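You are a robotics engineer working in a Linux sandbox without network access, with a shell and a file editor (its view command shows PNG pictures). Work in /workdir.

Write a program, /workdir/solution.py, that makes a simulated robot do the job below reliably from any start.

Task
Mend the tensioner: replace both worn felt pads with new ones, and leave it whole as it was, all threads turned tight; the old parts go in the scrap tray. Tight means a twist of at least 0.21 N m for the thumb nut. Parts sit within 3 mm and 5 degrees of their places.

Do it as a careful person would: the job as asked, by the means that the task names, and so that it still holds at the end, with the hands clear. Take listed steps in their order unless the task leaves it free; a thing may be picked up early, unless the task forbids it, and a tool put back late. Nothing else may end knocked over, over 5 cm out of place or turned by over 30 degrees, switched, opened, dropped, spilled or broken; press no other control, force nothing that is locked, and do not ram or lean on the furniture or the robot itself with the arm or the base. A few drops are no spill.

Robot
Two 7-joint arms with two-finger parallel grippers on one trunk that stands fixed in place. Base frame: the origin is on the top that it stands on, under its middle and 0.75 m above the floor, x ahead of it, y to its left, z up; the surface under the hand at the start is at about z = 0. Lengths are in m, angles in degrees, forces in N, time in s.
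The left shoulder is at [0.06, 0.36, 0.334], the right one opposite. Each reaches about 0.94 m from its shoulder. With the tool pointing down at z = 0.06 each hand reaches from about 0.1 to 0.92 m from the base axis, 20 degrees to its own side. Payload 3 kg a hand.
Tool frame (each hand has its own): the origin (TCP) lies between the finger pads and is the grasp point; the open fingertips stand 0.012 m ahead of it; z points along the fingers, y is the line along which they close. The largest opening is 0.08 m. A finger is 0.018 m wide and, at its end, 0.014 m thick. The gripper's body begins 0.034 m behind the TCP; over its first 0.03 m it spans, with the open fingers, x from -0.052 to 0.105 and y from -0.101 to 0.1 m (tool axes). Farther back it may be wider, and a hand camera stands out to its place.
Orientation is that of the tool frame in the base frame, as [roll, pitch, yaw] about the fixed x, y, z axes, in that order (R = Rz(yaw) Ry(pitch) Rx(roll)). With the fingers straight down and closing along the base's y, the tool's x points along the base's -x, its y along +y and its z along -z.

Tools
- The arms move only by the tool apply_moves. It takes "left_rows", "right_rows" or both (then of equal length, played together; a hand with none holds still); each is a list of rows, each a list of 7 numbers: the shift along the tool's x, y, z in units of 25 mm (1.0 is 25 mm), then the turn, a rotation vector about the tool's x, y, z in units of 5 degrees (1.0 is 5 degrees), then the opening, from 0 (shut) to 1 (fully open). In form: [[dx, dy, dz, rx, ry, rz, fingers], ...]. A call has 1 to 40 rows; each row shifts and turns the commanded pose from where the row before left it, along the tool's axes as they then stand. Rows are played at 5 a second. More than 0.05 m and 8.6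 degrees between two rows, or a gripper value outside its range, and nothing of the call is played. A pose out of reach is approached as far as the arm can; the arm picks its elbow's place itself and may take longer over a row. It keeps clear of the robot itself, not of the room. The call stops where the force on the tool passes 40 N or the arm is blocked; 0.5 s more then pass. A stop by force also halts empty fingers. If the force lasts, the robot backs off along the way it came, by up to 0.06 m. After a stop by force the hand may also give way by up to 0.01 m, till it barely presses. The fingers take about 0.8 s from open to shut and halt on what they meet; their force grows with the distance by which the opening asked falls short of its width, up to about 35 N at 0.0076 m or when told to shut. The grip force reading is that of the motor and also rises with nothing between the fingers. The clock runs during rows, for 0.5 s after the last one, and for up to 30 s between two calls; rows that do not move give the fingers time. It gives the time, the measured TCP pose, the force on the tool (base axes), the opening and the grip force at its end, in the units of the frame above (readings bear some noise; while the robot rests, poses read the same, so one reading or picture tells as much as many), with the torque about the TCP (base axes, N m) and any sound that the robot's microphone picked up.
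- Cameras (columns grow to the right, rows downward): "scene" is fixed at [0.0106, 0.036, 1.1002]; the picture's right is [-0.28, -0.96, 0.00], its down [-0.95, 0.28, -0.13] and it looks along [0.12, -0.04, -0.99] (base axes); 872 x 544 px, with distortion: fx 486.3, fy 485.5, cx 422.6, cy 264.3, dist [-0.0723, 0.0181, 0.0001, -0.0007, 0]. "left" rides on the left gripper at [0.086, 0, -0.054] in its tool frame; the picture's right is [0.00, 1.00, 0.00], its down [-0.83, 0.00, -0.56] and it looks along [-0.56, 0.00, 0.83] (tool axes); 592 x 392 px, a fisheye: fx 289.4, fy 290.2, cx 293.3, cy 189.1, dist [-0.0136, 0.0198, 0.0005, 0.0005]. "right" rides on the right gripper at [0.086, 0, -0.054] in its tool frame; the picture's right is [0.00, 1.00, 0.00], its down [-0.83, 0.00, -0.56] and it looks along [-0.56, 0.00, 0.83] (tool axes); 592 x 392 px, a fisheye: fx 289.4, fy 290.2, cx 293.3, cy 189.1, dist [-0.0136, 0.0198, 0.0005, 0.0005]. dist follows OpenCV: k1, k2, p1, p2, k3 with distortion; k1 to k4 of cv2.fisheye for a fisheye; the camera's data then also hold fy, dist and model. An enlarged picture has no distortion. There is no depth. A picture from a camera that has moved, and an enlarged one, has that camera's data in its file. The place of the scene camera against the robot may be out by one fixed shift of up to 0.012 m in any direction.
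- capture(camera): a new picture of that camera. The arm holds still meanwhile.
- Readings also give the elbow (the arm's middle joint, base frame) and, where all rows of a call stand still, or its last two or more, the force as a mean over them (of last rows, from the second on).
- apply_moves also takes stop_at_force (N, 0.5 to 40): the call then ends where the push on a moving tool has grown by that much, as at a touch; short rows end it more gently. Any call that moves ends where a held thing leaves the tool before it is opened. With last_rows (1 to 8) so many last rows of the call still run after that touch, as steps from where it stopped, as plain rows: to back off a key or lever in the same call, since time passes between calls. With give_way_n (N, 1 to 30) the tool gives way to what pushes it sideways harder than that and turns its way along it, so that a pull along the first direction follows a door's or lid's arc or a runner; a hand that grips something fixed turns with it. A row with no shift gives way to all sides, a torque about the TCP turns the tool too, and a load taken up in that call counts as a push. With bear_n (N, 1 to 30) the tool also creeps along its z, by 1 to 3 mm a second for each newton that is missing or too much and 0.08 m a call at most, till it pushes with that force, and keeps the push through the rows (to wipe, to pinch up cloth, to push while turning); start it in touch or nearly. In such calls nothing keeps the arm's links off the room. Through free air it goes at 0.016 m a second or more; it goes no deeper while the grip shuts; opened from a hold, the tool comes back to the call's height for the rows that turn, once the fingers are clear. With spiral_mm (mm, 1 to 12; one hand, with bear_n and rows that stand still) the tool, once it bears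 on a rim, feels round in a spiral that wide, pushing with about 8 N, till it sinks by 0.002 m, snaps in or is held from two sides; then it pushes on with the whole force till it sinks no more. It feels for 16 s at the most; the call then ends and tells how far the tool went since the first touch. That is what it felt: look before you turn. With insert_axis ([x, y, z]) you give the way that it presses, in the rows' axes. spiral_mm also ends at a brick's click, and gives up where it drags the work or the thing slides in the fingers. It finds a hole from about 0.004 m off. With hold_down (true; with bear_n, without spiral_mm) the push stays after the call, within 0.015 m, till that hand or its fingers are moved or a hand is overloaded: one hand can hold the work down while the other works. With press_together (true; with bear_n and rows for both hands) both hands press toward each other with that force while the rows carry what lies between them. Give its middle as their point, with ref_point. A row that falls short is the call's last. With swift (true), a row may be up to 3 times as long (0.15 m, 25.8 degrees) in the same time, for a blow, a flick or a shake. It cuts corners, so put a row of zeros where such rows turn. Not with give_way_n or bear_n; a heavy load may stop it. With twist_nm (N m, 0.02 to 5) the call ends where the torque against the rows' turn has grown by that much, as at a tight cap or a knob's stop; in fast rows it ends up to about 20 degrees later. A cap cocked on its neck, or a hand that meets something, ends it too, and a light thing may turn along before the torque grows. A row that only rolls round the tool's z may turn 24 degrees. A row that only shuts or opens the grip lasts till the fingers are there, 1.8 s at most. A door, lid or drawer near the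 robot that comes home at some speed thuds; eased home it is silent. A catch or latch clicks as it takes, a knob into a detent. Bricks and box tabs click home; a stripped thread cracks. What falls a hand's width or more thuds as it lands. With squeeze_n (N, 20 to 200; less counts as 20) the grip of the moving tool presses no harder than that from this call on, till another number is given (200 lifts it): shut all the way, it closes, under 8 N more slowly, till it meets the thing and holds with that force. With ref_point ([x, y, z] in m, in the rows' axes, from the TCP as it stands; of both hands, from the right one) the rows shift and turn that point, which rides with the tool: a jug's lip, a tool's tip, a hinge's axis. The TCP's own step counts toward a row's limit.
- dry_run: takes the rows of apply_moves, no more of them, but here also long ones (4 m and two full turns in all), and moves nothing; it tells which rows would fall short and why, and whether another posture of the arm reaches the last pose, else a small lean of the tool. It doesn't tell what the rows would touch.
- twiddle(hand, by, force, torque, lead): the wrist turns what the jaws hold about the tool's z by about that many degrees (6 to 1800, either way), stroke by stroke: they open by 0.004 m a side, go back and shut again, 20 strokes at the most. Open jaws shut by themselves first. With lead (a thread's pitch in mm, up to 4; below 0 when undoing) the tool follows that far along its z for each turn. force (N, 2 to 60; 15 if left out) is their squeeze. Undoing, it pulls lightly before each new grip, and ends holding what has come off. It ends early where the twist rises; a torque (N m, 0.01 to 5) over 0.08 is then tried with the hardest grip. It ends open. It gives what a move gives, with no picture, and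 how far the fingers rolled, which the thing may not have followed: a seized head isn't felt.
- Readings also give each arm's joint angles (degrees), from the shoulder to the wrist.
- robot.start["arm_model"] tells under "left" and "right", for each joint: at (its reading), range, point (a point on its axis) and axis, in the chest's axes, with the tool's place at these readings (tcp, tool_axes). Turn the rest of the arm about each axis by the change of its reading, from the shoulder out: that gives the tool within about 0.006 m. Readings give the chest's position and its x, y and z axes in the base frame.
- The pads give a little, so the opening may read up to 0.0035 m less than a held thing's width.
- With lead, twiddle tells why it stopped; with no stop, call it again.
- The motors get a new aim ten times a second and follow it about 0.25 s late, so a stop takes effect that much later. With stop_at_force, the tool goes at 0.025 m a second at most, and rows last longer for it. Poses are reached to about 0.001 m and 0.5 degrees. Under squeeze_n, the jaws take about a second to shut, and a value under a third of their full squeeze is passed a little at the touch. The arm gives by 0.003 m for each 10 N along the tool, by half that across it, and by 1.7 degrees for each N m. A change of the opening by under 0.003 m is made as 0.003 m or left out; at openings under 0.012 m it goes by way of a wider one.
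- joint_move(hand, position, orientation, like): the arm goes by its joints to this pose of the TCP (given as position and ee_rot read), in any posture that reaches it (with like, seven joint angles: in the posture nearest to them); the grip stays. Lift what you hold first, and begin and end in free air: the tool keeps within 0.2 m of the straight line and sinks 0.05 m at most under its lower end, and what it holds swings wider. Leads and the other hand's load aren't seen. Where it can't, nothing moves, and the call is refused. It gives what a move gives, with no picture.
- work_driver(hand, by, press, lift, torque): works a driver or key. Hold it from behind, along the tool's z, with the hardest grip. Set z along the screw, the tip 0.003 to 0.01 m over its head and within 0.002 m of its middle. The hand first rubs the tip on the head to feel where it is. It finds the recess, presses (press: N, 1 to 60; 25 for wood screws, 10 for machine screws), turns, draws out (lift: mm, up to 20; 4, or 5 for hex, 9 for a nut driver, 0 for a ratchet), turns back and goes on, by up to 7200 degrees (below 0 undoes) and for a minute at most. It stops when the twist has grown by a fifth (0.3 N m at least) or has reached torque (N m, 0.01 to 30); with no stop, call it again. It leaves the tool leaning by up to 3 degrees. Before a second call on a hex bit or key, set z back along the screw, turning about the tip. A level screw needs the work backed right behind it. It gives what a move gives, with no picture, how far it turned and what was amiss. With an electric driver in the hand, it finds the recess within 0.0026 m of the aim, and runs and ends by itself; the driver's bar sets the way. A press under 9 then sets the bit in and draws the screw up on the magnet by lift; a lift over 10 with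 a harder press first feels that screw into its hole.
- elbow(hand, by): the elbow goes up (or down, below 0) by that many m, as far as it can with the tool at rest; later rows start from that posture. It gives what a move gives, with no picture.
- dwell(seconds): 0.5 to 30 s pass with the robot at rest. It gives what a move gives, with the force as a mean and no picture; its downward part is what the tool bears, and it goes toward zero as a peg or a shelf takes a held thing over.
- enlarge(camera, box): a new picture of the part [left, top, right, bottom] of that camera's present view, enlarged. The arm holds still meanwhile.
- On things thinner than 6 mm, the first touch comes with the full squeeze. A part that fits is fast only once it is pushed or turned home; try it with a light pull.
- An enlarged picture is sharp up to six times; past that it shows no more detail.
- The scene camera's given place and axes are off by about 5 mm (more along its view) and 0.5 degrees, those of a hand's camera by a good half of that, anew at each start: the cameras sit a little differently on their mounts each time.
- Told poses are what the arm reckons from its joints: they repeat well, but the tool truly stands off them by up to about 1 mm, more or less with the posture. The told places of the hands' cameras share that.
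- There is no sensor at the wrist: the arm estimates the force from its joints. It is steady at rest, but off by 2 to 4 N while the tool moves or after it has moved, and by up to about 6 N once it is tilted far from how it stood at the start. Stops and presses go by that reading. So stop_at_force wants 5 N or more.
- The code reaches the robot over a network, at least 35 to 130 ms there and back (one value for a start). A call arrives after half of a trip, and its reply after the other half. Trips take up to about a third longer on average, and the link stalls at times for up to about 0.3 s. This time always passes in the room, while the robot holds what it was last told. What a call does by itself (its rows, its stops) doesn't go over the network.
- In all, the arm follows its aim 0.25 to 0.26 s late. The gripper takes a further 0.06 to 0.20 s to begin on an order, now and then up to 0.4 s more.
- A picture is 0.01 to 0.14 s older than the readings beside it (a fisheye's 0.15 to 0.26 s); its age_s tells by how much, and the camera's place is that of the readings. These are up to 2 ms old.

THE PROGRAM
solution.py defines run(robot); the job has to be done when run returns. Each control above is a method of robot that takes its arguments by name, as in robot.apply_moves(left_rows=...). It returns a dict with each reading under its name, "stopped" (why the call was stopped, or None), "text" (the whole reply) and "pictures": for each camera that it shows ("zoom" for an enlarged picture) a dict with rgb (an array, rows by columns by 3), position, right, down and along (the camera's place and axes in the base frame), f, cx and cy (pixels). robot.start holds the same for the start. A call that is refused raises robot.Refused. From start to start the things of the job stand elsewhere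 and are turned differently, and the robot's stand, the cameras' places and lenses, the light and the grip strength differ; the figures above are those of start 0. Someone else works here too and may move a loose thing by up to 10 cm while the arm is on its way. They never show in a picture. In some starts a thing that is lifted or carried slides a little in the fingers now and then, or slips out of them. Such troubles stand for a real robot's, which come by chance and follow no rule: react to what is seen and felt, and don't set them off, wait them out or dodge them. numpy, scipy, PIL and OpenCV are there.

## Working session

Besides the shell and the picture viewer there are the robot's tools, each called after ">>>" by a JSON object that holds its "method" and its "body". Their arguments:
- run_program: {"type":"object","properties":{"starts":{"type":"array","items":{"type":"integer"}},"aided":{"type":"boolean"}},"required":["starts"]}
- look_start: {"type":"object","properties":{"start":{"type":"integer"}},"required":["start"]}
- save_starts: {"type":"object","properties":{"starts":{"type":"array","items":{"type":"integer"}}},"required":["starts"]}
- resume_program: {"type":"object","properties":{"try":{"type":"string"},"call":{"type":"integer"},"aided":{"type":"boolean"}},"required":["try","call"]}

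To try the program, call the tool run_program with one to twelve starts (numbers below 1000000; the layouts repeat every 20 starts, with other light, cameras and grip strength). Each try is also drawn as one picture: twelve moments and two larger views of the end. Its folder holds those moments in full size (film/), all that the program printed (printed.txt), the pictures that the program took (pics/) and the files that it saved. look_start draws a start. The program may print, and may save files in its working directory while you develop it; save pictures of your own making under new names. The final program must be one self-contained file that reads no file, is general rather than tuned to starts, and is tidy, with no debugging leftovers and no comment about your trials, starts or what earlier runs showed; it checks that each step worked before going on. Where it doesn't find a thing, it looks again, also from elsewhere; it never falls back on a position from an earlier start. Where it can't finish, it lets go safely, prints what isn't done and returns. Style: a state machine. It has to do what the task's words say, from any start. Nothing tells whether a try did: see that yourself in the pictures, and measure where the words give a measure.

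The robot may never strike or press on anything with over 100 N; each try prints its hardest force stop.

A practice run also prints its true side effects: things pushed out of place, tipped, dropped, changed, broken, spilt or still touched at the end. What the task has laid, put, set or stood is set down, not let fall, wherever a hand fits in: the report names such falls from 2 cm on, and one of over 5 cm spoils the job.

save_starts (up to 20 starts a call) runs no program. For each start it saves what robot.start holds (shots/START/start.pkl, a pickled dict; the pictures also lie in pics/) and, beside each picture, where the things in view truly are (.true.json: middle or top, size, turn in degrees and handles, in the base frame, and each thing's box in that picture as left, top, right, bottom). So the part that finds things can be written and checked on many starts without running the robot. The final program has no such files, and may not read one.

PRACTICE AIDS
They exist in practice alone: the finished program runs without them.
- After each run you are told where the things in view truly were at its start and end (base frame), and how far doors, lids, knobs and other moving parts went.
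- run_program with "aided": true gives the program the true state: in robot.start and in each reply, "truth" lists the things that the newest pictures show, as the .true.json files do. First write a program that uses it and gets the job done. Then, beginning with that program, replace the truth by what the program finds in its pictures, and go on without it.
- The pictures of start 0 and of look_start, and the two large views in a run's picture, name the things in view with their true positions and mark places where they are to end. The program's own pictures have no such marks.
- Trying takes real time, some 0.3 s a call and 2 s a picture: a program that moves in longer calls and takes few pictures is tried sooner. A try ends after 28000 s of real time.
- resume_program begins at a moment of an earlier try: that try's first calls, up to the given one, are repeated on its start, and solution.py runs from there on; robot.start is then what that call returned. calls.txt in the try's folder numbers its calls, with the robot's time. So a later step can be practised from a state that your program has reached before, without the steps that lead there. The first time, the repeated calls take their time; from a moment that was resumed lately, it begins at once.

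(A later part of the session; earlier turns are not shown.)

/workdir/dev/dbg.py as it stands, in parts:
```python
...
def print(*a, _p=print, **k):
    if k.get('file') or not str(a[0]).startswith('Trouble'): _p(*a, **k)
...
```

View /workdir/runs/066_start1020/film.png

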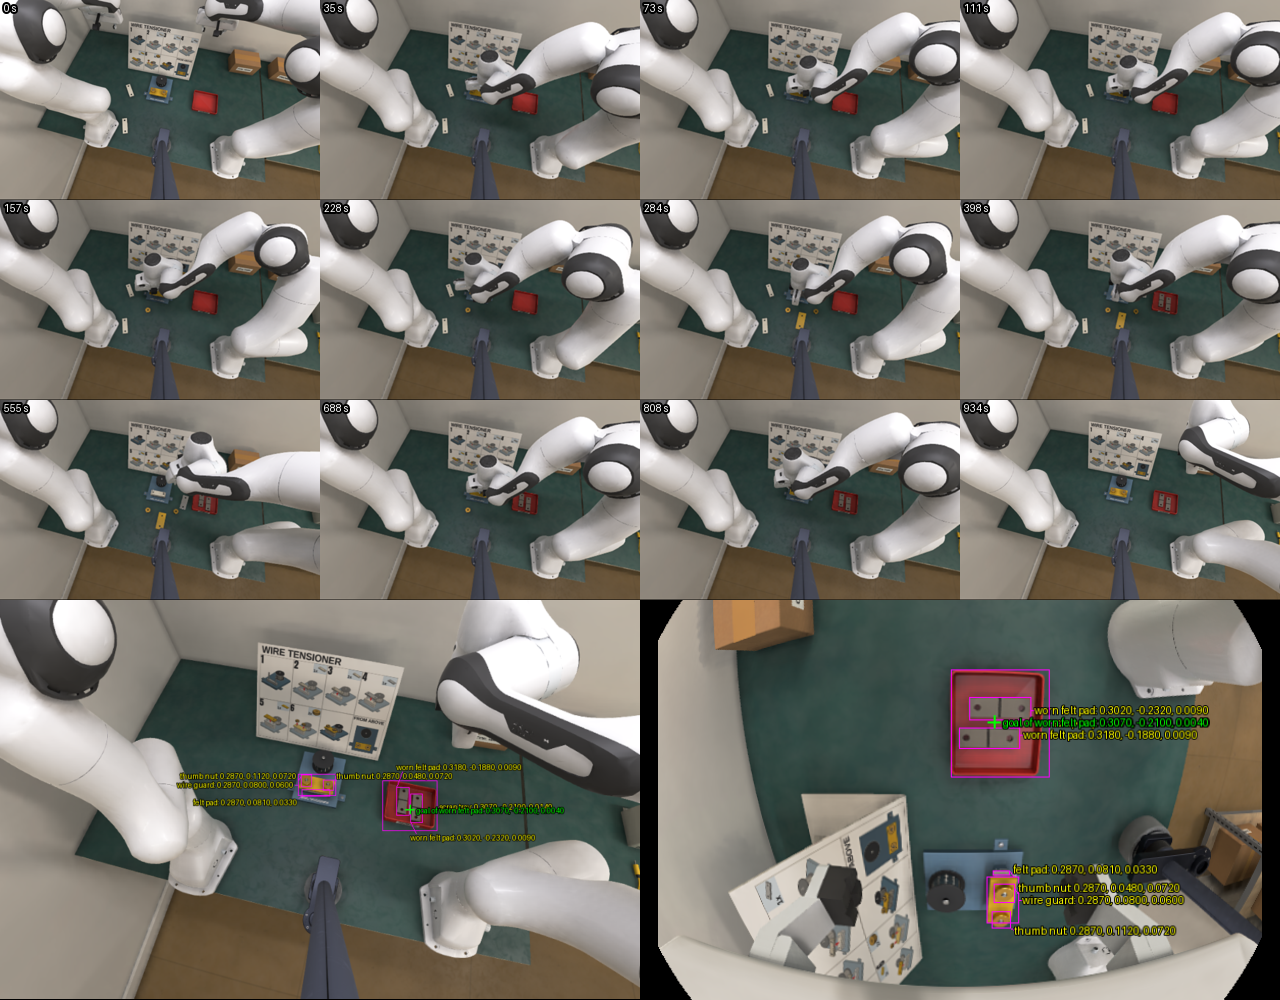

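View /workdir/runs/066_start1025/film.png

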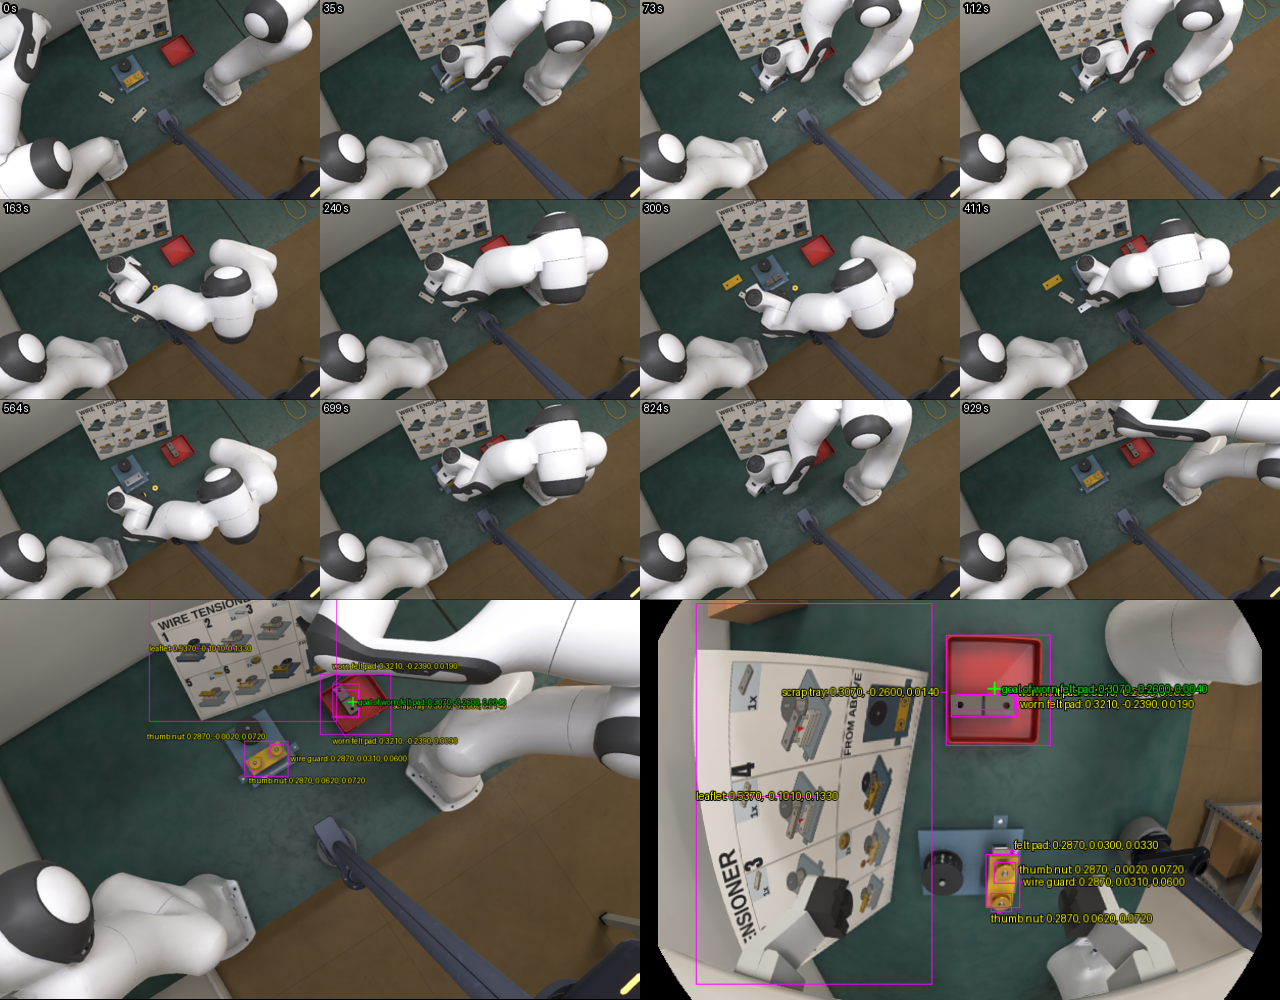

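>>> {"method": "run_program", "body": {"starts": [1030,1031,1032,1033,1034,1035,1036,1037,1038,1039]}}

```text
start 1030: the program ran to its end; ended at 803 s after 503 calls; force stops 0; side effects: none; picture: runs/067_start1030/film.png
truly, at the start (base frame, m): felt pad middle [0.225, 0.305, 0.005], turned 159.0 degrees; felt pad middle [0.353, 0.158, 0.005], turned 137.0 degrees; pressure plate middle [0.287, -0.02, 0.052], turned -90.0 degrees; wire guard middle [0.287, -0.02, 0.06], turned -90.0 degrees; thumb nut middle [0.287, 0.012, 0.072], turned -90.0 degrees; thumb nut middle [0.287, -0.052, 0.072], turned -90.0 degrees; worn felt pad middle [0.287, -0.02, 0.033], turned -90.0 degrees; worn felt pad middle [0.287, -0.02, 0.043], turned -90.0 degrees; scrap tray top [0.307, -0.31, 0.004], turned -90.0 degrees; leaflet middle [0.572, -0.074, 0.133], turned -92.0 degrees; stock carton middle [0.647, -0.54, 0.05], turned -87.0 degrees; scrap tray middle [0.307, -0.31, 0.014], turned -90.0 degrees
truly, at the end (base frame, m): felt pad middle [0.287, -0.021, 0.033], turned 90.0 degrees; wire guard middle [0.287, -0.02, 0.06], turned -90.0 degrees; thumb nut middle [0.287, -0.052, 0.072], turned -111.0 degrees; thumb nut middle [0.287, 0.012, 0.072], turned -112.0 degrees; worn felt pad middle [0.316, -0.335, 0.009], turned 179.0 degrees; worn felt pad middle [0.317, -0.286, 0.009], turned -180.0 degrees; scrap tray top [0.307, -0.31, 0.004], turned -90.0 degrees; leaflet middle [0.572, -0.074, 0.133], turned -92.0 degrees; scrap tray middle [0.307, -0.31, 0.014], turned -90.0 degrees
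A thumb nut is tight, at 0.46 N m.
A thumb nut is tight, at 0.47 N m.
The tensioner is mended.

start 1031: the program ran to its end; ended at 824 s after 524 calls; force stops 0; side effects: none; picture: runs/067_start1031/film.png
truly, at the start (base frame, m): felt pad middle [0.164, 0.147, 0.005], turned -100.0 degrees; felt pad middle [0.336, 0.305, 0.005], turned -125.0 degrees; pressure plate middle [0.287, 0.08, 0.052], turned -90.0 degrees; wire guard middle [0.287, 0.08, 0.06], turned -90.0 degrees; thumb nut middle [0.287, 0.112, 0.072], turned -90.0 degrees; thumb nut middle [0.287, 0.048, 0.072], turned -90.0 degrees; worn felt pad middle [0.287, 0.08, 0.033], turned -90.0 degrees; worn felt pad middle [0.287, 0.08, 0.043], turned -90.0 degrees; scrap tray top [0.307, -0.21, 0.004], turned -90.0 degrees; leaflet middle [0.585, 0.17, 0.133], turned -77.0 degrees; stock carton middle [0.647, -0.44, 0.05], turned -87.0 degrees
truly, at the end (base frame, m): felt pad middle [0.287, 0.08, 0.033], turned -90.0 degrees; felt pad middle [0.287, 0.08, 0.043], turned -90.0 degrees; pressure plate middle [0.288, 0.081, 0.052], turned -90.0 degrees; wire guard middle [0.286, 0.08, 0.06], turned -90.0 degrees; thumb nut middle [0.287, 0.048, 0.072], turned -112.0 degrees; thumb nut middle [0.287, 0.112, 0.072], turned -114.0 degrees; worn felt pad middle [0.306, -0.235, 0.009], turned 180.0 degrees; worn felt pad middle [0.322, -0.181, 0.009], turned -2.0 degrees; scrap tray top [0.307, -0.21, 0.004], turned -90.0 degrees; scrap tray middle [0.307, -0.21, 0.014], turned -90.0 degrees
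Trouble in fit_part: the pressure plate does not go down on the studs
A thumb nut is tight, at 0.42 N m.
A thumb nut is tight, at 0.45 N m.
The tensioner is mended.

start 1032: the program ran to its end; ended at 982 s after 696 calls; force stops 0; side effects: none; picture: runs/067_start1032/film.png
truly, at the start (base frame, m): felt pad middle [0.22, 0.254, 0.005], turned -135.0 degrees; felt pad middle [0.134, 0.112, 0.005], turned 145.0 degrees; pressure plate middle [0.287, 0.08, 0.052], turned -90.0 degrees; wire guard middle [0.287, 0.08, 0.06], turned -90.0 degrees; thumb nut middle [0.287, 0.112, 0.072], turned -90.0 degrees; thumb nut middle [0.287, 0.048, 0.072], turned -90.0 degrees; worn felt pad middle [0.287, 0.08, 0.033], turned -90.0 degrees; worn felt pad middle [0.287, 0.08, 0.043], turned -90.0 degrees; scrap tray top [0.307, -0.21, 0.004], turned -90.0 degrees; leaflet middle [0.579, 0.1, 0.133], turned -87.0 degrees; scrap tray middle [0.307, -0.21, 0.014], turned -90.0 degrees; stock carton middle [0.647, -0.44, 0.05], turned -87.0 degrees
truly, at the end (base frame, m): felt pad middle [0.287, 0.079, 0.043], turned -90.0 degrees; pressure plate middle [0.288, 0.08, 0.052], turned -90.0 degrees; wire guard middle [0.288, 0.08, 0.06], turned -90.0 degrees; thumb nut middle [0.287, 0.048, 0.072], turned -112.0 degrees; thumb nut middle [0.287, 0.112, 0.072], turned -112.0 degrees; worn felt pad middle [0.304, -0.233, 0.009], turned 0.0 degrees; worn felt pad middle [0.319, -0.187, 0.009], turned 0.0 degrees; scrap tray top [0.307, -0.21, 0.004], turned -90.0 degrees; scrap tray middle [0.307, -0.21, 0.014], turned -90.0 degrees
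Trouble in fit_part: stopped in row 9 (right hand): the held thing left the tool; the commanded pose is now the measured one
Trouble in fit_part: stopped in row 5 (right hand): the held thing left the tool; the commanded pose is now the measured one
A thumb nut is tight, at 0.48 N m.
A thumb nut is tight, at 0.50 N m.
The tensioner is mended.

start 1033: the program ran to its end; ended at 1138 s after 817 calls; force stops 0; side effects: none; picture: runs/067_start1033/film.png
truly, at the start (base frame, m): felt pad middle [0.232, 0.227, 0.005], turned -18.0 degrees; felt pad middle [0.175, -0.013, 0.005], turned 21.0 degrees; pressure plate middle [0.287, 0.08, 0.052], turned -90.0 degrees; wire guard middle [0.287, 0.08, 0.06], turned -90.0 degrees; thumb nut middle [0.287, 0.112, 0.072], turned -90.0 degrees; thumb nut middle [0.287, 0.048, 0.072], turned -90.0 degrees; worn felt pad middle [0.287, 0.08, 0.033], turned -90.0 degrees; worn felt pad middle [0.287, 0.08, 0.043], turned -90.0 degrees; scrap tray top [0.307, -0.21, 0.004], turned -90.0 degrees; leaflet middle [0.56, 0.108, 0.133], turned -71.0 degrees; scrap tray middle [0.307, -0.21, 0.014], turned -90.0 degrees; stock carton middle [0.647, -0.44, 0.05], turned -87.0 degrees
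truly, at the end (base frame, m): felt pad middle [0.287, 0.08, 0.033], turned -90.0 degrees; felt pad middle [0.288, 0.079, 0.043], turned 90.0 degrees; pressure plate middle [0.288, 0.079, 0.052], turned -90.0 degrees; wire guard middle [0.288, 0.08, 0.06], turned -90.0 degrees; thumb nut middle [0.287, 0.048, 0.072], turned 158.0 degrees; thumb nut middle [0.287, 0.112, 0.072], turned -116.0 degrees; worn felt pad middle [0.308, -0.187, 0.019], turned 180.0 degrees; worn felt pad middle [0.317, -0.189, 0.009], turned 0.0 degrees; scrap tray top [0.307, -0.21, 0.004], turned -90.0 degrees; scrap tray middle [0.307, -0.21, 0.014], turned -90.0 degrees
Trouble in fit_part: the wire guard does not go down on the studs
Trouble in fit_part: the wire guard does not go down on the studs
Trouble in fit_part: the wire guard does not go down on the studs
Trouble in fit_part: the wire guard does not go down on the studs
Trouble in fit_part: the wire guard does not go down on the studs
Trouble in fetch: the fingers did not shut on the thumb nut
A thumb nut is tight, at 0.54 N m.
A thumb nut is tight, at 0.42 N m.
The tensioner is mended.

start 1034: the program ran to its end; ended at 869 s after 565 calls; force stops 0; side effects: none; picture: runs/067_start1034/film.png
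truly, at the start (base frame, m): felt pad middle [0.193, 0.261, 0.005], turned 90.0 degrees; felt pad middle [0.392, 0.299, 0.005], turned 153.0 degrees; pressure plate middle [0.287, 0.08, 0.052], turned -90.0 degrees; wire guard middle [0.287, 0.08, 0.06], turned -90.0 degrees; thumb nut middle [0.287, 0.112, 0.072], turned -90.0 degrees; thumb nut middle [0.287, 0.048, 0.072], turned -90.0 degrees; worn felt pad middle [0.287, 0.08, 0.033], turned -90.0 degrees; worn felt pad middle [0.287, 0.08, 0.043], turned -90.0 degrees; scrap tray top [0.307, -0.21, 0.004], turned -90.0 degrees; leaflet middle [0.616, 0.079, 0.133], turned -93.0 degrees; scrap tray middle [0.307, -0.21, 0.014], turned -90.0 degrees; stock carton middle [0.647, -0.44, 0.05], turned -87.0 degrees
truly, at the end (base frame, m): felt pad middle [0.287, 0.081, 0.033], turned 90.0 degrees; felt pad middle [0.287, 0.081, 0.043], turned 90.0 degrees; pressure plate middle [0.287, 0.08, 0.052], turned -90.0 degrees; wire guard middle [0.287, 0.08, 0.06], turned -90.0 degrees; thumb nut middle [0.287, 0.048, 0.072], turned -105.0 degrees; thumb nut middle [0.287, 0.112, 0.072], turned -116.0 degrees; worn felt pad middle [0.304, -0.232, 0.009], turned 0.0 degrees; worn felt pad middle [0.319, -0.188, 0.009], turned 0.0 degrees; scrap tray top [0.307, -0.21, 0.004], turned -90.0 degrees; scrap tray middle [0.307, -0.21, 0.014], turned -90.0 degrees
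Trouble in set_aside: stopped in row 18 (right hand): the held thing left the tool; the commanded pose is now the measured one
Trouble in fetch: stopped in row 5 (right hand): the held thing left the tool; the commanded pose is now the measured one
A thumb nut is tight, at 0.59 N m.
A thumb nut is tight, at 0.57 N m.
The tensioner is mended.

start 1035: the program ran to its end; ended at 801 s after 509 calls; force stops 0; side effects: none; picture: runs/067_start1035/film.png
truly, at the start (base frame, m): felt pad middle [0.263, 0.26, 0.005], turned 122.0 degrees; felt pad middle [0.18, 0.035, 0.005], turned -72.0 degrees; pressure plate middle [0.287, 0.08, 0.052], turned -90.0 degrees; wire guard middle [0.287, 0.08, 0.06], turned -90.0 degrees; thumb nut middle [0.287, 0.112, 0.072], turned -90.0 degrees; thumb nut middle [0.287, 0.048, 0.072], turned -90.0 degrees; worn felt pad middle [0.287, 0.08, 0.033], turned -90.0 degrees; worn felt pad middle [0.287, 0.08, 0.043], turned -90.0 degrees; scrap tray top [0.307, -0.21, 0.004], turned -90.0 degrees; leaflet middle [0.541, 0.138, 0.133], turned -85.0 degrees; scrap tray middle [0.307, -0.21, 0.014], turned -90.0 degrees
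truly, at the end (base frame, m): felt pad middle [0.287, 0.08, 0.043], turned 90.0 degrees; felt pad middle [0.287, 0.081, 0.033], turned -90.0 degrees; pressure plate middle [0.288, 0.08, 0.052], turned -90.0 degrees; wire guard middle [0.287, 0.079, 0.06], turned -90.0 degrees; thumb nut middle [0.287, 0.048, 0.072], turned -112.0 degrees; thumb nut middle [0.287, 0.112, 0.072], turned -115.0 degrees; worn felt pad middle [0.303, -0.233, 0.009], turned 0.0 degrees; worn felt pad middle [0.318, -0.189, 0.009], turned 0.0 degrees; scrap tray top [0.307, -0.21, 0.004], turned -90.0 degrees; scrap tray middle [0.307, -0.21, 0.014], turned -90.0 degrees
A thumb nut is tight, at 0.49 N m.
A thumb nut is tight, at 0.49 N m.
The tensioner is mended.

start 1036: the program ran to its end; ended at 806 s after 483 calls; force stops 0; side effects: none; picture: runs/067_start1036/film.png
truly, at the start (base frame, m): felt pad middle [0.198, 0.196, 0.005], turned 173.0 degrees; felt pad middle [0.33, 0.22, 0.005], turned -30.0 degrees; pressure plate middle [0.287, -0.02, 0.052], turned -90.0 degrees; wire guard middle [0.287, -0.02, 0.06], turned -90.0 degrees; thumb nut middle [0.287, 0.012, 0.072], turned -90.0 degrees; thumb nut middle [0.287, -0.052, 0.072], turned -90.0 degrees; worn felt pad middle [0.287, -0.02, 0.033], turned -90.0 degrees; worn felt pad middle [0.287, -0.02, 0.043], turned -90.0 degrees; scrap tray top [0.307, -0.31, 0.004], turned -90.0 degrees; leaflet middle [0.574, -0.11, 0.133], turned -92.0 degrees; stock carton middle [0.647, -0.54, 0.05], turned -87.0 degrees; scrap tray middle [0.307, -0.31, 0.014], turned -90.0 degrees
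truly, at the end (base frame, m): felt pad middle [0.287, -0.02, 0.033], turned 90.0 degrees; felt pad middle [0.287, -0.02, 0.043], turned -90.0 degrees; pressure plate middle [0.287, -0.019, 0.052], turned -90.0 degrees; wire guard middle [0.288, -0.02, 0.06], turned -90.0 degrees; thumb nut middle [0.287, -0.052, 0.072], turned -112.0 degrees; thumb nut middle [0.287, 0.012, 0.072], turned 68.0 degrees; worn felt pad middle [0.316, -0.331, 0.009], turned -179.0 degrees; worn felt pad middle [0.317, -0.288, 0.009], turned -180.0 degrees; scrap tray top [0.307, -0.31, 0.004], turned -90.0 degrees; leaflet middle [0.574, -0.11, 0.133], turned -92.0 degrees; scrap tray middle [0.307, -0.31, 0.014], turned -90.0 degrees
A thumb nut is tight, at 0.43 N m.
A thumb nut is tight, at 0.46 N m.
The tensioner is mended.

start 1037: the program ran to its end; ended at 829 s after 515 calls; force stops 0; side effects: none; picture: runs/067_start1037/film.png
truly, at the start (base frame, m): felt pad middle [0.17, 0.25, 0.005], turned 20.0 degrees; felt pad middle [0.3, 0.326, 0.005], turned -28.0 degrees; pressure plate middle [0.287, 0.08, 0.052], turned -90.0 degrees; wire guard middle [0.287, 0.08, 0.06], turned -90.0 degrees; thumb nut middle [0.287, 0.112, 0.072], turned -90.0 degrees; thumb nut middle [0.287, 0.048, 0.072], turned -90.0 degrees; worn felt pad middle [0.287, 0.08, 0.033], turned -90.0 degrees; worn felt pad middle [0.287, 0.08, 0.043], turned -90.0 degrees; scrap tray top [0.307, -0.21, 0.004], turned -90.0 degrees; leaflet middle [0.556, 0.03, 0.133], turned -81.0 degrees
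truly, at the end (base frame, m): felt pad middle [0.287, 0.08, 0.033], turned 90.0 degrees; felt pad middle [0.287, 0.081, 0.043], turned -90.0 degrees; pressure plate middle [0.287, 0.08, 0.052], turned -90.0 degrees; wire guard middle [0.287, 0.079, 0.06], turned -90.0 degrees; thumb nut middle [0.287, 0.048, 0.072], turned -111.0 degrees; thumb nut middle [0.287, 0.112, 0.072], turned -112.0 degrees; worn felt pad middle [0.304, -0.232, 0.009], turned 1.0 degrees; worn felt pad middle [0.319, -0.187, 0.009], turned 0.0 degrees; scrap tray top [0.307, -0.21, 0.004], turned -90.0 degrees; scrap tray middle [0.307, -0.21, 0.014], turned -90.0 degrees; leaflet middle [0.556, 0.03, 0.133], turned -81.0 degrees
A thumb nut is tight, at 0.54 N m.
A thumb nut is tight, at 0.44 N m.
The tensioner is mended.

start 1038: the program ran to its end; ended at 1085 s after 754 calls; force stops 0; side effects: none; picture: runs/067_start1038/film.png
truly, at the start (base frame, m): felt pad middle [0.143, -0.04, 0.005], turned -96.0 degrees; felt pad middle [0.233, 0.226, 0.005], turned -165.0 degrees; pressure plate middle [0.287, 0.03, 0.052], turned -90.0 degrees; wire guard middle [0.287, 0.03, 0.06], turned -90.0 degrees; thumb nut middle [0.287, 0.062, 0.072], turned -90.0 degrees; thumb nut middle [0.287, -0.002, 0.072], turned -90.0 degrees; worn felt pad middle [0.287, 0.03, 0.033], turned -90.0 degrees; worn felt pad middle [0.287, 0.03, 0.043], turned -90.0 degrees; scrap tray top [0.307, -0.26, 0.004], turned -90.0 degrees; leaflet middle [0.605, -0.018, 0.133], turned -96.0 degrees; scrap tray middle [0.307, -0.26, 0.014], turned -90.0 degrees; stock carton middle [0.647, -0.49, 0.05], turned -87.0 degrees
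truly, at the end (base frame, m): felt pad middle [0.287, 0.03, 0.033], turned -90.0 degrees; felt pad middle [0.287, 0.03, 0.043], turned -90.0 degrees; wire guard middle [0.288, 0.03, 0.06], turned -90.0 degrees; thumb nut middle [0.287, 0.062, 0.072], turned 98.0 degrees; thumb nut middle [0.287, -0.002, 0.072], turned -111.0 degrees; worn felt pad middle [0.319, -0.281, 0.015], turned 0.0 degrees; worn felt pad middle [0.3, -0.305, 0.009], turned 177.0 degrees; scrap tray top [0.307, -0.26, 0.004], turned -90.0 degrees; scrap tray middle [0.307, -0.26, 0.014], turned -90.0 degrees; leaflet middle [0.605, -0.018, 0.133], turned -96.0 degrees
Trouble in fetch: the arm fell short
Trouble in start_nut: stopped in row 31 (right hand): the held thing left the tool; the commanded pose is now the measured one
Trouble in search: the thumb nut is not near where it was
A thumb nut is tight, at 0.49 N m.
Trouble in search: the thumb nut is not near where it was
A thumb nut is tight, at 0.47 N m.
The tensioner is mended.

start 1039: the program ran to its end; ended at 855 s after 544 calls; force stops 0; side effects: none; picture: runs/067_start1039/film.png
truly, at the start (base frame, m): felt pad middle [0.19, 0.19, 0.005], turned 98.0 degrees; felt pad middle [0.157, -0.024, 0.005], turned 141.0 degrees; pressure plate middle [0.287, -0.02, 0.052], turned -90.0 degrees; wire guard middle [0.287, -0.02, 0.06], turned -90.0 degrees; thumb nut middle [0.287, 0.012, 0.072], turned -90.0 degrees; thumb nut middle [0.287, -0.052, 0.072], turned -90.0 degrees; worn felt pad middle [0.287, -0.02, 0.033], turned -90.0 degrees; worn felt pad middle [0.287, -0.02, 0.043], turned -90.0 degrees; scrap tray top [0.307, -0.31, 0.004], turned -90.0 degrees; leaflet middle [0.561, 0.059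, 0.133], turned -81.0 degrees; scrap tray middle [0.307, -0.31, 0.014], turned -90.0 degrees
truly, at the end (base frame, m): felt pad middle [0.287, -0.02, 0.043], turned 90.0 degrees; felt pad middle [0.287, -0.02, 0.033], turned 90.0 degrees; pressure plate middle [0.286, -0.02, 0.052], turned -90.0 degrees; wire guard middle [0.287, -0.021, 0.06], turned -90.0 degrees; thumb nut middle [0.287, -0.052, 0.072], turned -117.0 degrees; thumb nut middle [0.287, 0.012, 0.072], turned -113.0 degrees; worn felt pad middle [0.316, -0.335, 0.009], turned 179.0 degrees; worn felt pad middle [0.315, -0.284, 0.009], turned -179.0 degrees; scrap tray top [0.307, -0.31, 0.004], turned -90.0 degrees; scrap tray middle [0.307, -0.31, 0.014], turned -90.0 degrees; leaflet middle [0.561, 0.059, 0.133], turned -81.0 degrees
Trouble in fetch: the arm fell short
A thumb nut is tight, at 0.37 N m.
A thumb nut is tight, at 0.38 N m.
The tensioner is mended.
```

View /workdir/runs/067_start1038/film.png

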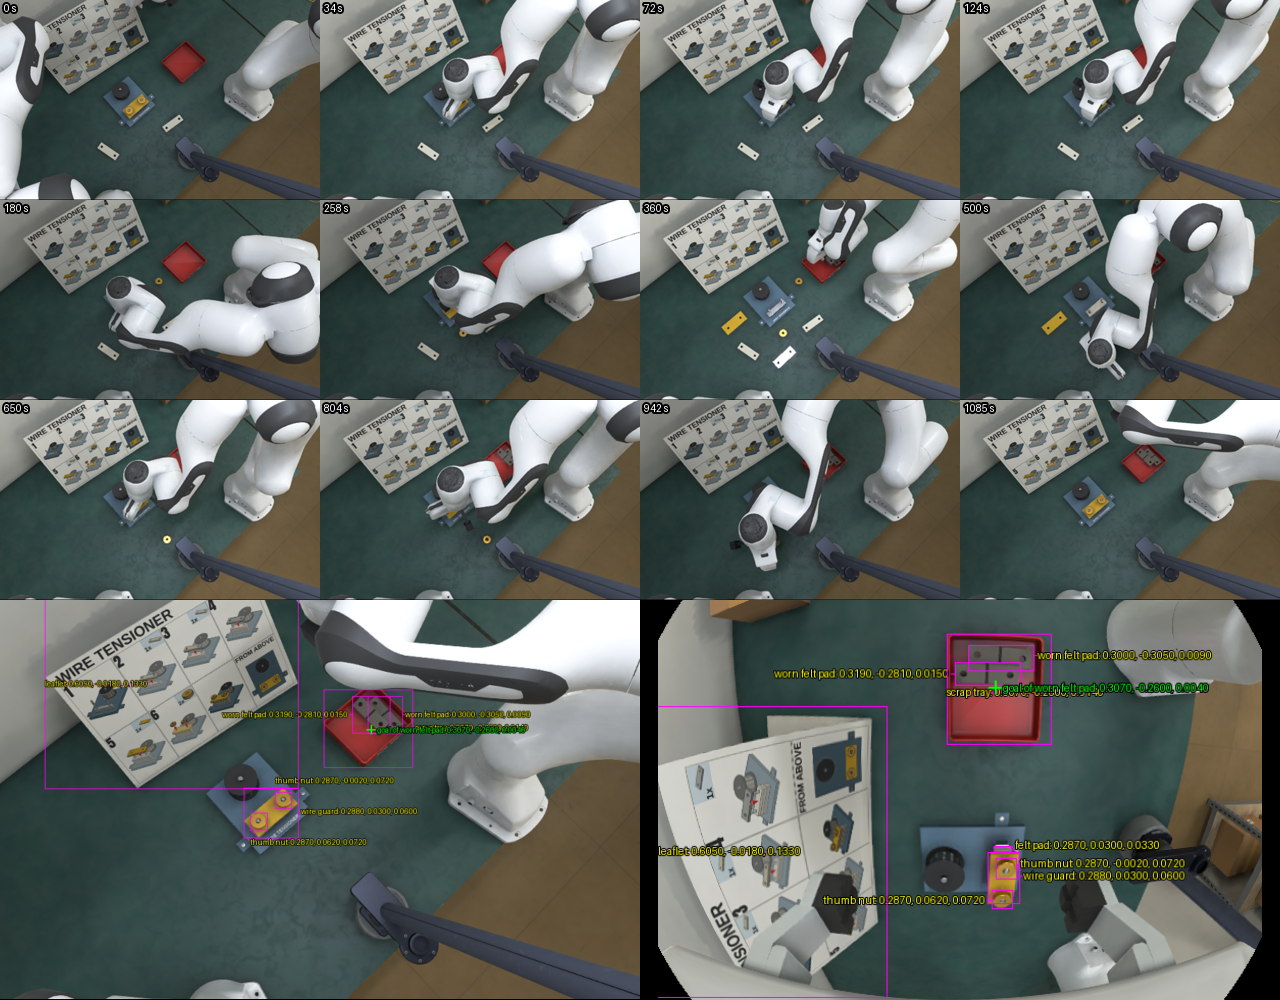

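```bash
cd /workdir; ls runs/067_start1033; sed -n 395,470p runs/067_start1033/calls.txt | cut -c1-200
```

```text
calls.txt
film
film.png
pics
printed.txt
solution.py
395 596.8 s apply_moves
396 596.8 s capture
397 597.0 s dry_run
398 598.2 s apply_moves
399 599.0 s apply_moves
400 599.0 s capture
401 600.5 s apply_moves
402 601.2 s apply_moves
403 601.2 s capture
404 602.1 s apply_moves
405 602.8 s apply_moves
406 605.8 s apply_moves
407 607.4 s apply_moves
408 609.0 s apply_moves
409 610.5 s apply_moves
410 610.6 s dry_run
411 612.4 s apply_moves
412 613.1 s apply_moves
413 613.9 s apply_moves
414 613.9 s capture
415 614.8 s apply_moves
416 618.5 s apply_moves
417 619.7 s apply_moves
418 620.9 s apply_moves
419 622.1 s apply_moves
420 623.4 s apply_moves
421 624.6 s apply_moves
422 626.0 s apply_moves
423 627.3 s apply_moves
424 628.0 s apply_moves
425 628.1 s dry_run
426 629.7 s apply_moves
427 630.6 s apply_moves
428 631.4 s apply_moves
429 631.4 s capture
430 631.7 s dry_run
431 633.5 s apply_moves
432 635.0 s apply_moves
433 638.2 s apply_moves
434 639.2 s apply_moves
435 641.0 s apply_moves
436 641.7 s apply_moves
437 641.8 s capture
438 642.0 s dry_run
439 643.2 s apply_moves
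440 644.0 s apply_moves
441 644.0 s capture
442 645.5 s apply_moves
443 646.2 s apply_moves
444 646.3 s capture
445 647.1 s apply_moves
446 647.9 s apply_moves
447 650.8 s apply_moves
448 652.3 s apply_moves
449 653.8 s apply_moves
450 655.4 s apply_moves
451 655.5 s dry_run
452 657.3 s apply_moves
453 658.0 s apply_moves
454 658.8 s apply_moves
455 658.8 s capture
456 659.6 s apply_moves
457 661.8 s apply_moves
458 664.6 s apply_moves
459 665.7 s apply_moves
460 666.8 s apply_moves
461 667.9 s apply_moves
462 669.1 s apply_moves
463 670.3 s apply_moves
464 671.6 s apply_moves
465 672.9 s apply_moves
466 673.6 s apply_moves
467 673.7 s dry_run
468 675.2 s apply_moves
469 676.2 s apply_moves
470 676.9 s apply_moves
```

```bash
cd /workdir; ls runs/067_start1033/pics | grep png | tr '\n' ' ' | cut -c1-1500; echo; python - <<'P'
import cv2,numpy as np,glob
fs=[f for f in sorted(glob.glob('/workdir/runs/067_start1033/pics/*right.png')) if 370<int(f.split('/')[-1].split('_')[0])<500]
print([f.split('/')[-1][:3] for f in fs])
ims=[]
for f in fs[:16]:
    im=cv2.imread(f)[60:330,130:460].copy(); cv2.putText(im,f.split('/')[-1][:3],(5,20),0,.7,(0,0,255),2); ims.append(im)
while len(ims)%4: ims.append(ims[0]*0)
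cv2.imwrite('/tmp/m.png',np.vstack([np.hstack(ims[i:i+4]) for i in range(0,len(ims),4)]))
P
grep -B22 -A1 "does not go down" runs/065_start810/log.txt | cut -c1-190
```

```text
000_left.png 000_right.png 000_scene.png 008_right.png 011_right.png 015_right.png 018_right.png 022_right.png 025_right.png 078_right.png 088_right.png 133_right.png 142_right.png 147_right.png 154_right.png 163_right.png 167_right.png 175_right.png 184_right.png 188_right.png 200_right.png 206_right.png 210_right.png 222_right.png 229_right.png 233_right.png 236_right.png 241_right.png 246_right.png 250_right.png 254_right.png 258_right.png 263_right.png 266_right.png 284_right.png 294_right.png 299_right.png 302_right.png 318_right.png 326_right.png 330_right.png 333_right.png 345_right.png 352_right.png 356_right.png 359_right.png 374_right.png 392_right.png 400_right.png 404_right.png 407_right.png 420_right.png 435_right.png 444_right.png 448_right.png 451_right.png 462_right.png 478_right.png 486_right.png 490_right.png 493_right.png 504_right.png 521_right.png 529_right.png 533_right.png 536_right.png 550_right.png 565_right.png 573_right.png 578_right.png 581_right.png 592_right.png 602_right.png 606_right.png 609_right.png 615_right.png 619_right.png 623_right.png 627_right.png 631_right.png 635_right.png 638_right.png 651_right.png 656_right.png 660_right.png 664_right.png 668_right.png 672_right.png 676_right.png 680_right.png 684_right.png 696_right.png 701_right.png 704_right.png 716_right.png 788_right.png 791_right.png 802_right.png 875_right.png 

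['374', '392', '400', '404', '407', '420', '435', '444', '448', '451', '462', '478', '486', '490', '493']
   380 t610.1 {'right_rows': 12, 'stop_at_force': 8} [120.0, 150.9, 13.7] [-179.9, 0.1, -89.9] F [2.0, 1.4, -0.1] Mz -0.05 op 0.0597 0.1 J [44, 39, 34, 128, -50, 27, 28]  
   381 t611.8 {'right_rows': 1} [120.3, 150.6, 13.9] [179.9, -0.1, -89.9] F [0.8, 1.4, 0.4] Mz -0.08 op 0.043 37.5 J [43, 39, 34, 128, -50, 27, 28]  
   382 t613.4 {'right_rows': 5, 'stop_at_force': 15} [120.1, 150.6, 33.7] [179.9, -0.1, -89.8] F [0.6, -0.4, -2.0] Mz -0.21 op 0.043 37.4 J [40, 37, 38, 129, -48, 29, 26]  
   383 t615.0 {'right_rows': 5} [120.2, 150.1, 120.1] [179.9, -0.1, -89.9] F [0.0, -0.1, -2.4] Mz -0.25 op 0.043 37.5 J [30, 25, 51, 133, -34, 36, 17]  
STATE decide call 383 t615 held wire guard ['new', 'new', 'pressure'] ['off', 'off'] [-1, -1] loose [('thumb nut', [195.0, -45.0]), ('thumb nut', [198.0, 115.0]), ('new pad', [514.0, -268.0]
STATE fit_part call 383 t615 held wire guard ['new', 'new', 'pressure'] ['off', 'off'] [-1, -1] loose [('thumb nut', [195.0, -45.0]), ('thumb nut', [198.0, 115.0]), ('new pad', [514.0, -268.
   385 t617.2 {'right_rows': 8} [287.8, -20.4, 119.9] [179.8, 0.1, -90.1] F [0.4, -0.5, -0.6] Mz 0.07 op 0.043 37.4 J [-15, 6, 69, 154, -14, 24, -24]  
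   386 t618.0 {'right_rows': 1} [288.0, -19.0, 107.0] [179.9, 0.2, -90.1] F [0.8, -0.2, -1.0] Mz -0.15 op 0.043 37.6 J [-9, 10, 61, 154, -23, 23, -17]  
   387 t618.8 {'right_rows': 1} [288.2, -19.3, 107.1] [179.8, 0.1, -90.1] F [0.8, -0.2, -1.1] Mz -0.14 op 0.043 37.9 J [-9, 10, 61, 154, -23, 23, -17]  
   truth 388 felt[287,-20,43]/90.0/0 felt[287,-19,33]/90.0/0 pres[288,-20,52]/-90.0/0 wire[288,-20,97]/-90.0/0 thum[195,-45,8]/76.0/0 thum[197,115,8]/-64.0/0 worn[316,-335,9]/179.0/0 worn[31
  see 388 wire guard (288.5 -19.3 101.4|-0.2 0.9 -90.2) sup 0.99 r1.63 b0.38 g102 groove0.93
  hold True wire guard (-0.0 0.3 -0.2|-0.0 0.8 -0.1)
   389 t619.7 {'right_rows': 1} [288.2, -19.1, 106.9] [179.9, -1.0, -90.1] F [0.4, -0.1, -1.4] Mz -0.17 op 0.043 38.0 J [-8, 10, 60, 153, -24, 24, -16]  
   390 t620.5 {'right_rows': 1} [286.7, -19.6, 106.9] [179.9, -1.0, -90.1] F [0.2, 0.0, -0.7] Mz -0.12 op 0.043 37.8 J [-8, 10, 60, 153, -24, 24, -16]  
   391 t625.0 {'right_rows': 21, 'stop_at_force': 6} [287.3, -19.4, 73.4] [-180.0, -0.4, -90.1] F [-0.5, -0.8, 2.5] Mz -0.05 op 0.0429 36.3 J [2, 18, 46, 151, -39, 21, -6] : the force on the
   392 t626.0 {'right_rows': 4, 'stop_at_force': 6} [287.3, -19.3, 73.6] [-180.0, -0.4, -90.1] F [-0.3, -1.1, 3.1] Mz -0.04 op 0.0429 37.1 J [2, 18, 46, 151, -38, 21, -6]  the force on the t
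   393 t627.1 {'right_rows': 4, 'stop_at_force': 8} [287.1, -19.6, 73.7] [-180.0, -0.5, -90.1] F [0.6, -0.2, 0.0] Mz -0.01 op 0.0429 36.6 J [2, 17, 46, 152, -38, 21, -6]  the force on the to
   394 t628.2 {'right_rows': 5, 'stop_at_force': 8} [287.1, -19.3, 73.7] [180.0, -0.6, -90.1] F [0.3, -0.3, -0.1] Mz 0.02 op 0.0429 36.9 J [2, 17, 46, 151, -38, 21, -6]  the force on the too
   395 t629.5 {'right_rows': 5, 'stop_at_force': 10} [287.0, -19.9, 73.8] [180.0, -0.6, -90.1] F [0.2, -1.3, 1.6] Mz 0.08 op 0.0429 37.0 J [2, 17, 46, 152, -38, 21, -6]  the force on the too
   396 t630.6 {'right_rows': 5, 'stop_at_force': 10} [287.1, -19.8, 73.7] [180.0, -0.6, -90.1] F [0.3, -1.1, 0.8] Mz 0.01 op 0.0429 36.3 J [3, 17, 46, 152, -38, 21, -6]  the force on the too
   397 t631.9 {'right_rows': 5, 'stop_at_force': 12} [287.2, -19.8, 73.5] [180.0, -0.5, -90.1] F [1.3, -1.3, -0.5] Mz 0.05 op 0.0429 36.9 J [3, 17, 46, 151, -38, 21, -6]  the force on the to
   398 t633.1 {'right_rows': 4, 'stop_at_force': 12} [287.3, -19.7, 73.7] [180.0, -0.6, -90.1] F [1.9, -1.7, -0.4] Mz -0.06 op 0.0429 36.4 J [3, 17, 46, 151, -38, 21, -6]  the force on the t
TROUBLE fit_part 398 the wire guard does not go down on the studs
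STATE recover call 398 t633 held wire guard ['new', 'new', 'pressure'] ['off', 'off'] [-1, -1] loose [('thumb nut', [195.0, -45.0]), ('thumb nut', [198.0, 115.0]), ('new pad', [514.0, -268.0
```

```bash
cd /workdir; grep -A14 "does not go down" runs/065_start810/log.txt | cut -c1-170; grep -l "does not go down" runs/0[3-6]*/log.txt | wc -l;  ls runs/0[3-6]*/log.txt | wc -l
```

```text
TROUBLE fit_part 398 the wire guard does not go down on the studs
STATE recover call 398 t633 held wire guard ['new', 'new', 'pressure'] ['off', 'off'] [-1, -1] loose [('thumb nut', [195.0, -45.0]), ('thumb nut', [198.0, 115.0]), ('new 
   399 t633.9 {'right_rows': 1} [287.3, -19.7, 73.7] [180.0, -0.5, -90.1] F [1.9, -1.8, -0.1] Mz -0.06 op 0.0429 36.3 J [3, 17, 46, 151, -38, 21, -6]  
   401 t635.5 {'right_rows': 5, 'stop_at_force': 15} [287.1, -20.4, 98.2] [179.8, -0.9, -90.1] F [0.6, 1.2, -0.7] Mz -0.17 op 0.0429 37.0 J [-5, 12, 56, 153, -27, 24, -14
   402 t636.5 {'right_rows': 2} [287.0, -20.4, 119.4] [179.7, -0.9, -90.1] F [1.9, -0.5, -2.4] Mz -0.04 op 0.0429 36.8 J [-13, 6, 67, 154, -14, 25, -24]  
STATE set_aside call 402 t636 held wire guard ['new', 'new', 'pressure'] ['off', 'off'] [-1, -1] loose [('thumb nut', [195.0, -45.0]), ('thumb nut', [198.0, 115.0]), ('ne
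   403 t637.3 {'right_rows': 1} [287.0, -20.4, 119.6] [179.8, -1.0, -90.1] F [1.8, -0.3, -2.3] Mz -0.07 op 0.0429 36.9 J [-13, 6, 67, 154, -14, 25, -24]  
   truth 404 felt[287,-20,43]/90.0/0 felt[287,-19,33]/90.0/0 pres[288,-19,52]/-90.0/0 wire[287,-21,106]/-90.0/0 thum[195,-45,8]/76.0/0 thum[197,115,8]/-64.0/0 worn[316,-3
  see 404 wire guard (287.1 -20.6 110.0|-0.3 0.2 -90.4) sup 0.99 r1.65 b0.34 g104 groove0.96
  hold True wire guard (0.0 0.1 -4.1|-0.1 1.2 -0.3)
   406 t641.8 {'right_rows': 18} [300.9, 149.6, 119.9] [180.0, -1.2, -179.4] F [1.4, 0.4, -1.4] Mz -0.07 op 0.0429 36.4 J [33, 25, 31, 124, -20, 37, 77]  
   407 t643.2 {'right_rows': 4} [298.9, 149.9, 52.2] [180.0, -1.2, -179.4] F [1.0, -0.1, -1.0] Mz -0.1 op 0.0429 36.6 J [38, 34, 25, 122, -26, 30, 82]  
   408 t646.5 {'right_rows': 13, 'stop_at_force': 6} [299.7, 149.6, 17.8] [180.0, -1.1, -179.4] F [-0.6, -1.1, 0.6] Mz -0.1 op 0.0429 36.8 J [39, 38, 23, 120, -30, 27, 84
   409 t647.5 {'right_rows': 1} [299.7, 149.5, 17.8] [180.0, -1.1, -179.4] F [-0.2, -0.8, 0.2] Mz -0.1 op 0.0538 0.0 J [39, 38, 23, 120, -30, 27, 84]  
   410 t649.3 {'right_rows': 6} [300.7, 149.1, 120.0] [180.0, -1.1, -179.4] F [0.5, -0.6, -1.6] Mz -0.19 op 0.0538 0.1 J [33, 25, 31, 124, -20, 37, 77]  
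4
120
```

View /tmp/m.png

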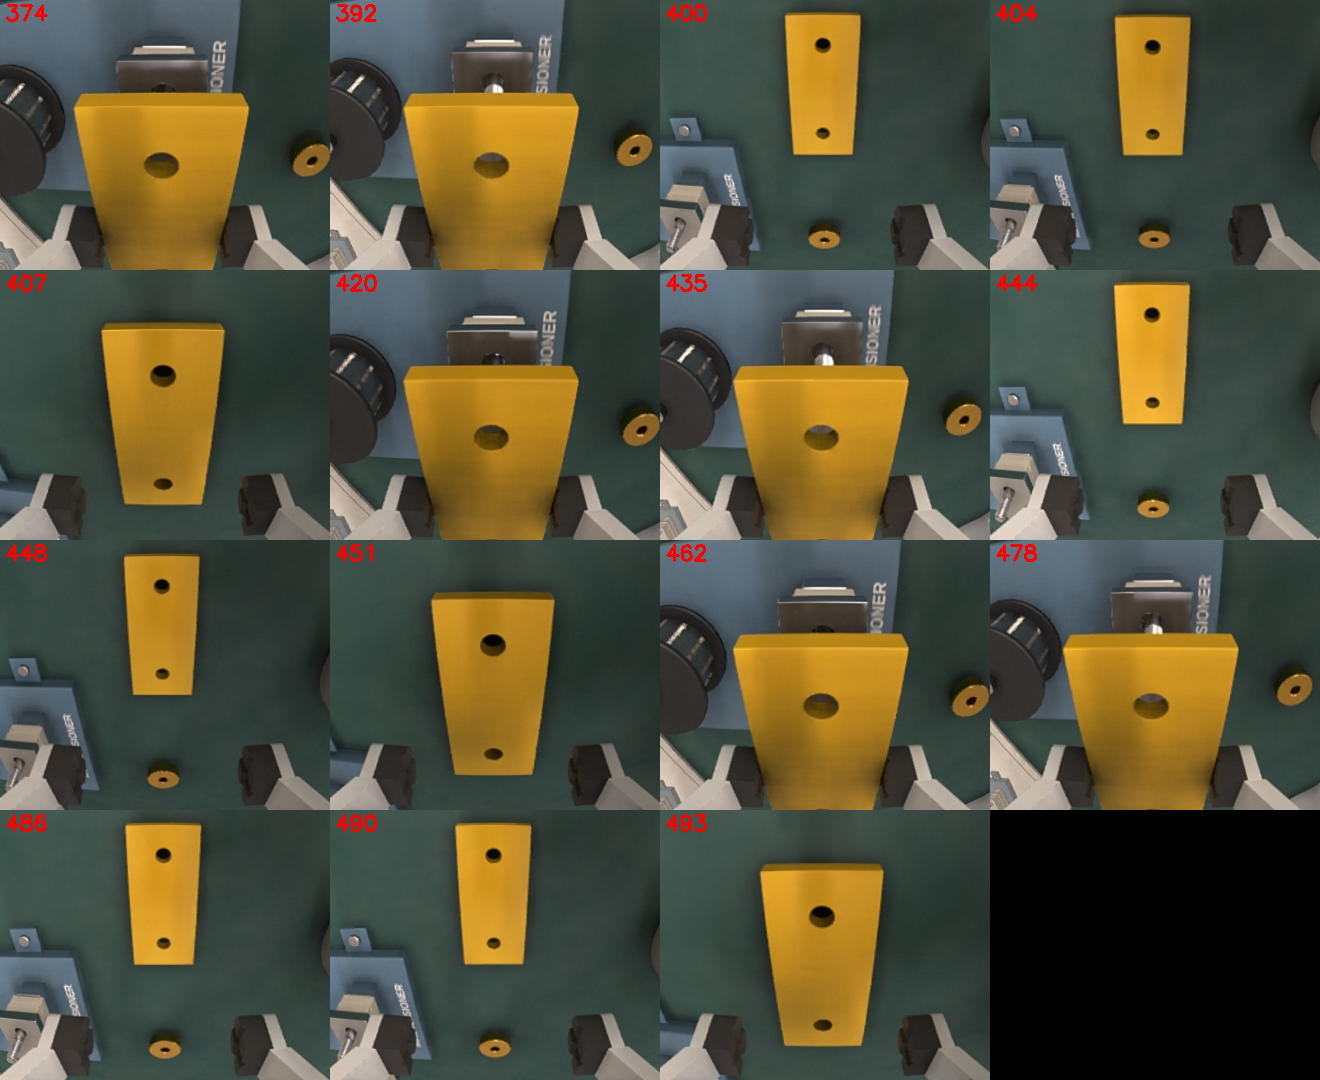

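```bash
cd /workdir; python - <<'P'
import glob
caps=[l.split()[0] for l in open('runs/067_start1033/calls.txt') if 'capture' in l]
pics=[f.split('/')[-1][:3] for f in sorted(glob.glob('runs/067_start1033/pics/*right.png'))][1:]
print(len(caps),len(pics)); print([(p,c) for p,c in zip(pics,caps) if 320<int(p)<640])
P
sed -n 368,392p runs/067_start1033/calls.txt | tr '\n' ';'
cat > solution.py <<'P'
def run(robot):
    s=robot.start
    print({k:s.get(k) for k in ('t','right_position','right_ee_rot','right_contact_force','right_moment','right_opening','right_finger_force','stopped')})
    r=robot.capture(camera='right'); 
    r2=robot.capture(camera='scene')
    for t in (r.get('truth') or [])+(r2.get('truth') or []): print(t['name'],t.get('centre'),t.get('yaw'),t.get('tilt'))
    robot.enlarge(camera='scene',box=[380,180,520,270])
P
```

```text
96 96
[('326', '283'), ('330', '287'), ('333', '290'), ('345', '301'), ('352', '308'), ('356', '312'), ('359', '315'), ('374', '329'), ('392', '346'), ('400', '354'), ('404', '358'), ('407', '361'), ('420', '373'), ('435', '388'), ('444', '396'), ('448', '400'), ('451', '403'), ('462', '414'), ('478', '429'), ('486', '437'), ('490', '441'), ('493', '444'), ('504', '455'), ('521', '471'), ('529', '479'), ('533', '483'), ('536', '486'), ('550', '499'), ('565', '514'), ('573', '522'), ('578', '526'), ('581', '529'), ('592', '540'), ('602', '550'), ('606', '554'), ('609', '557'), ('615', '562'), ('619', '566'), ('623', '570'), ('627', '574'), ('631', '578'), ('635', '582'), ('638', '585')]
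368 565.6 s apply_moves;369 565.7 s dry_run;370 567.5 s apply_moves;371 568.3 s apply_moves;372 569.0 s apply_moves;373 569.1 s capture;374 569.9 s apply_moves;375 573.6 s apply_moves;376 574.8 s apply_moves;377 576.0 s apply_moves;378 577.1 s apply_moves;379 578.4 s apply_moves;380 579.8 s apply_moves;381 581.1 s apply_moves;382 582.4 s apply_moves;383 583.1 s apply_moves;384 583.2 s dry_run;385 584.7 s apply_moves;386 585.7 s apply_moves;387 586.5 s apply_moves;388 586.5 s capture;389 586.8 s dry_run;390 588.6 s apply_moves;391 590.1 s apply_moves;392 593.3 s apply_moves;
```

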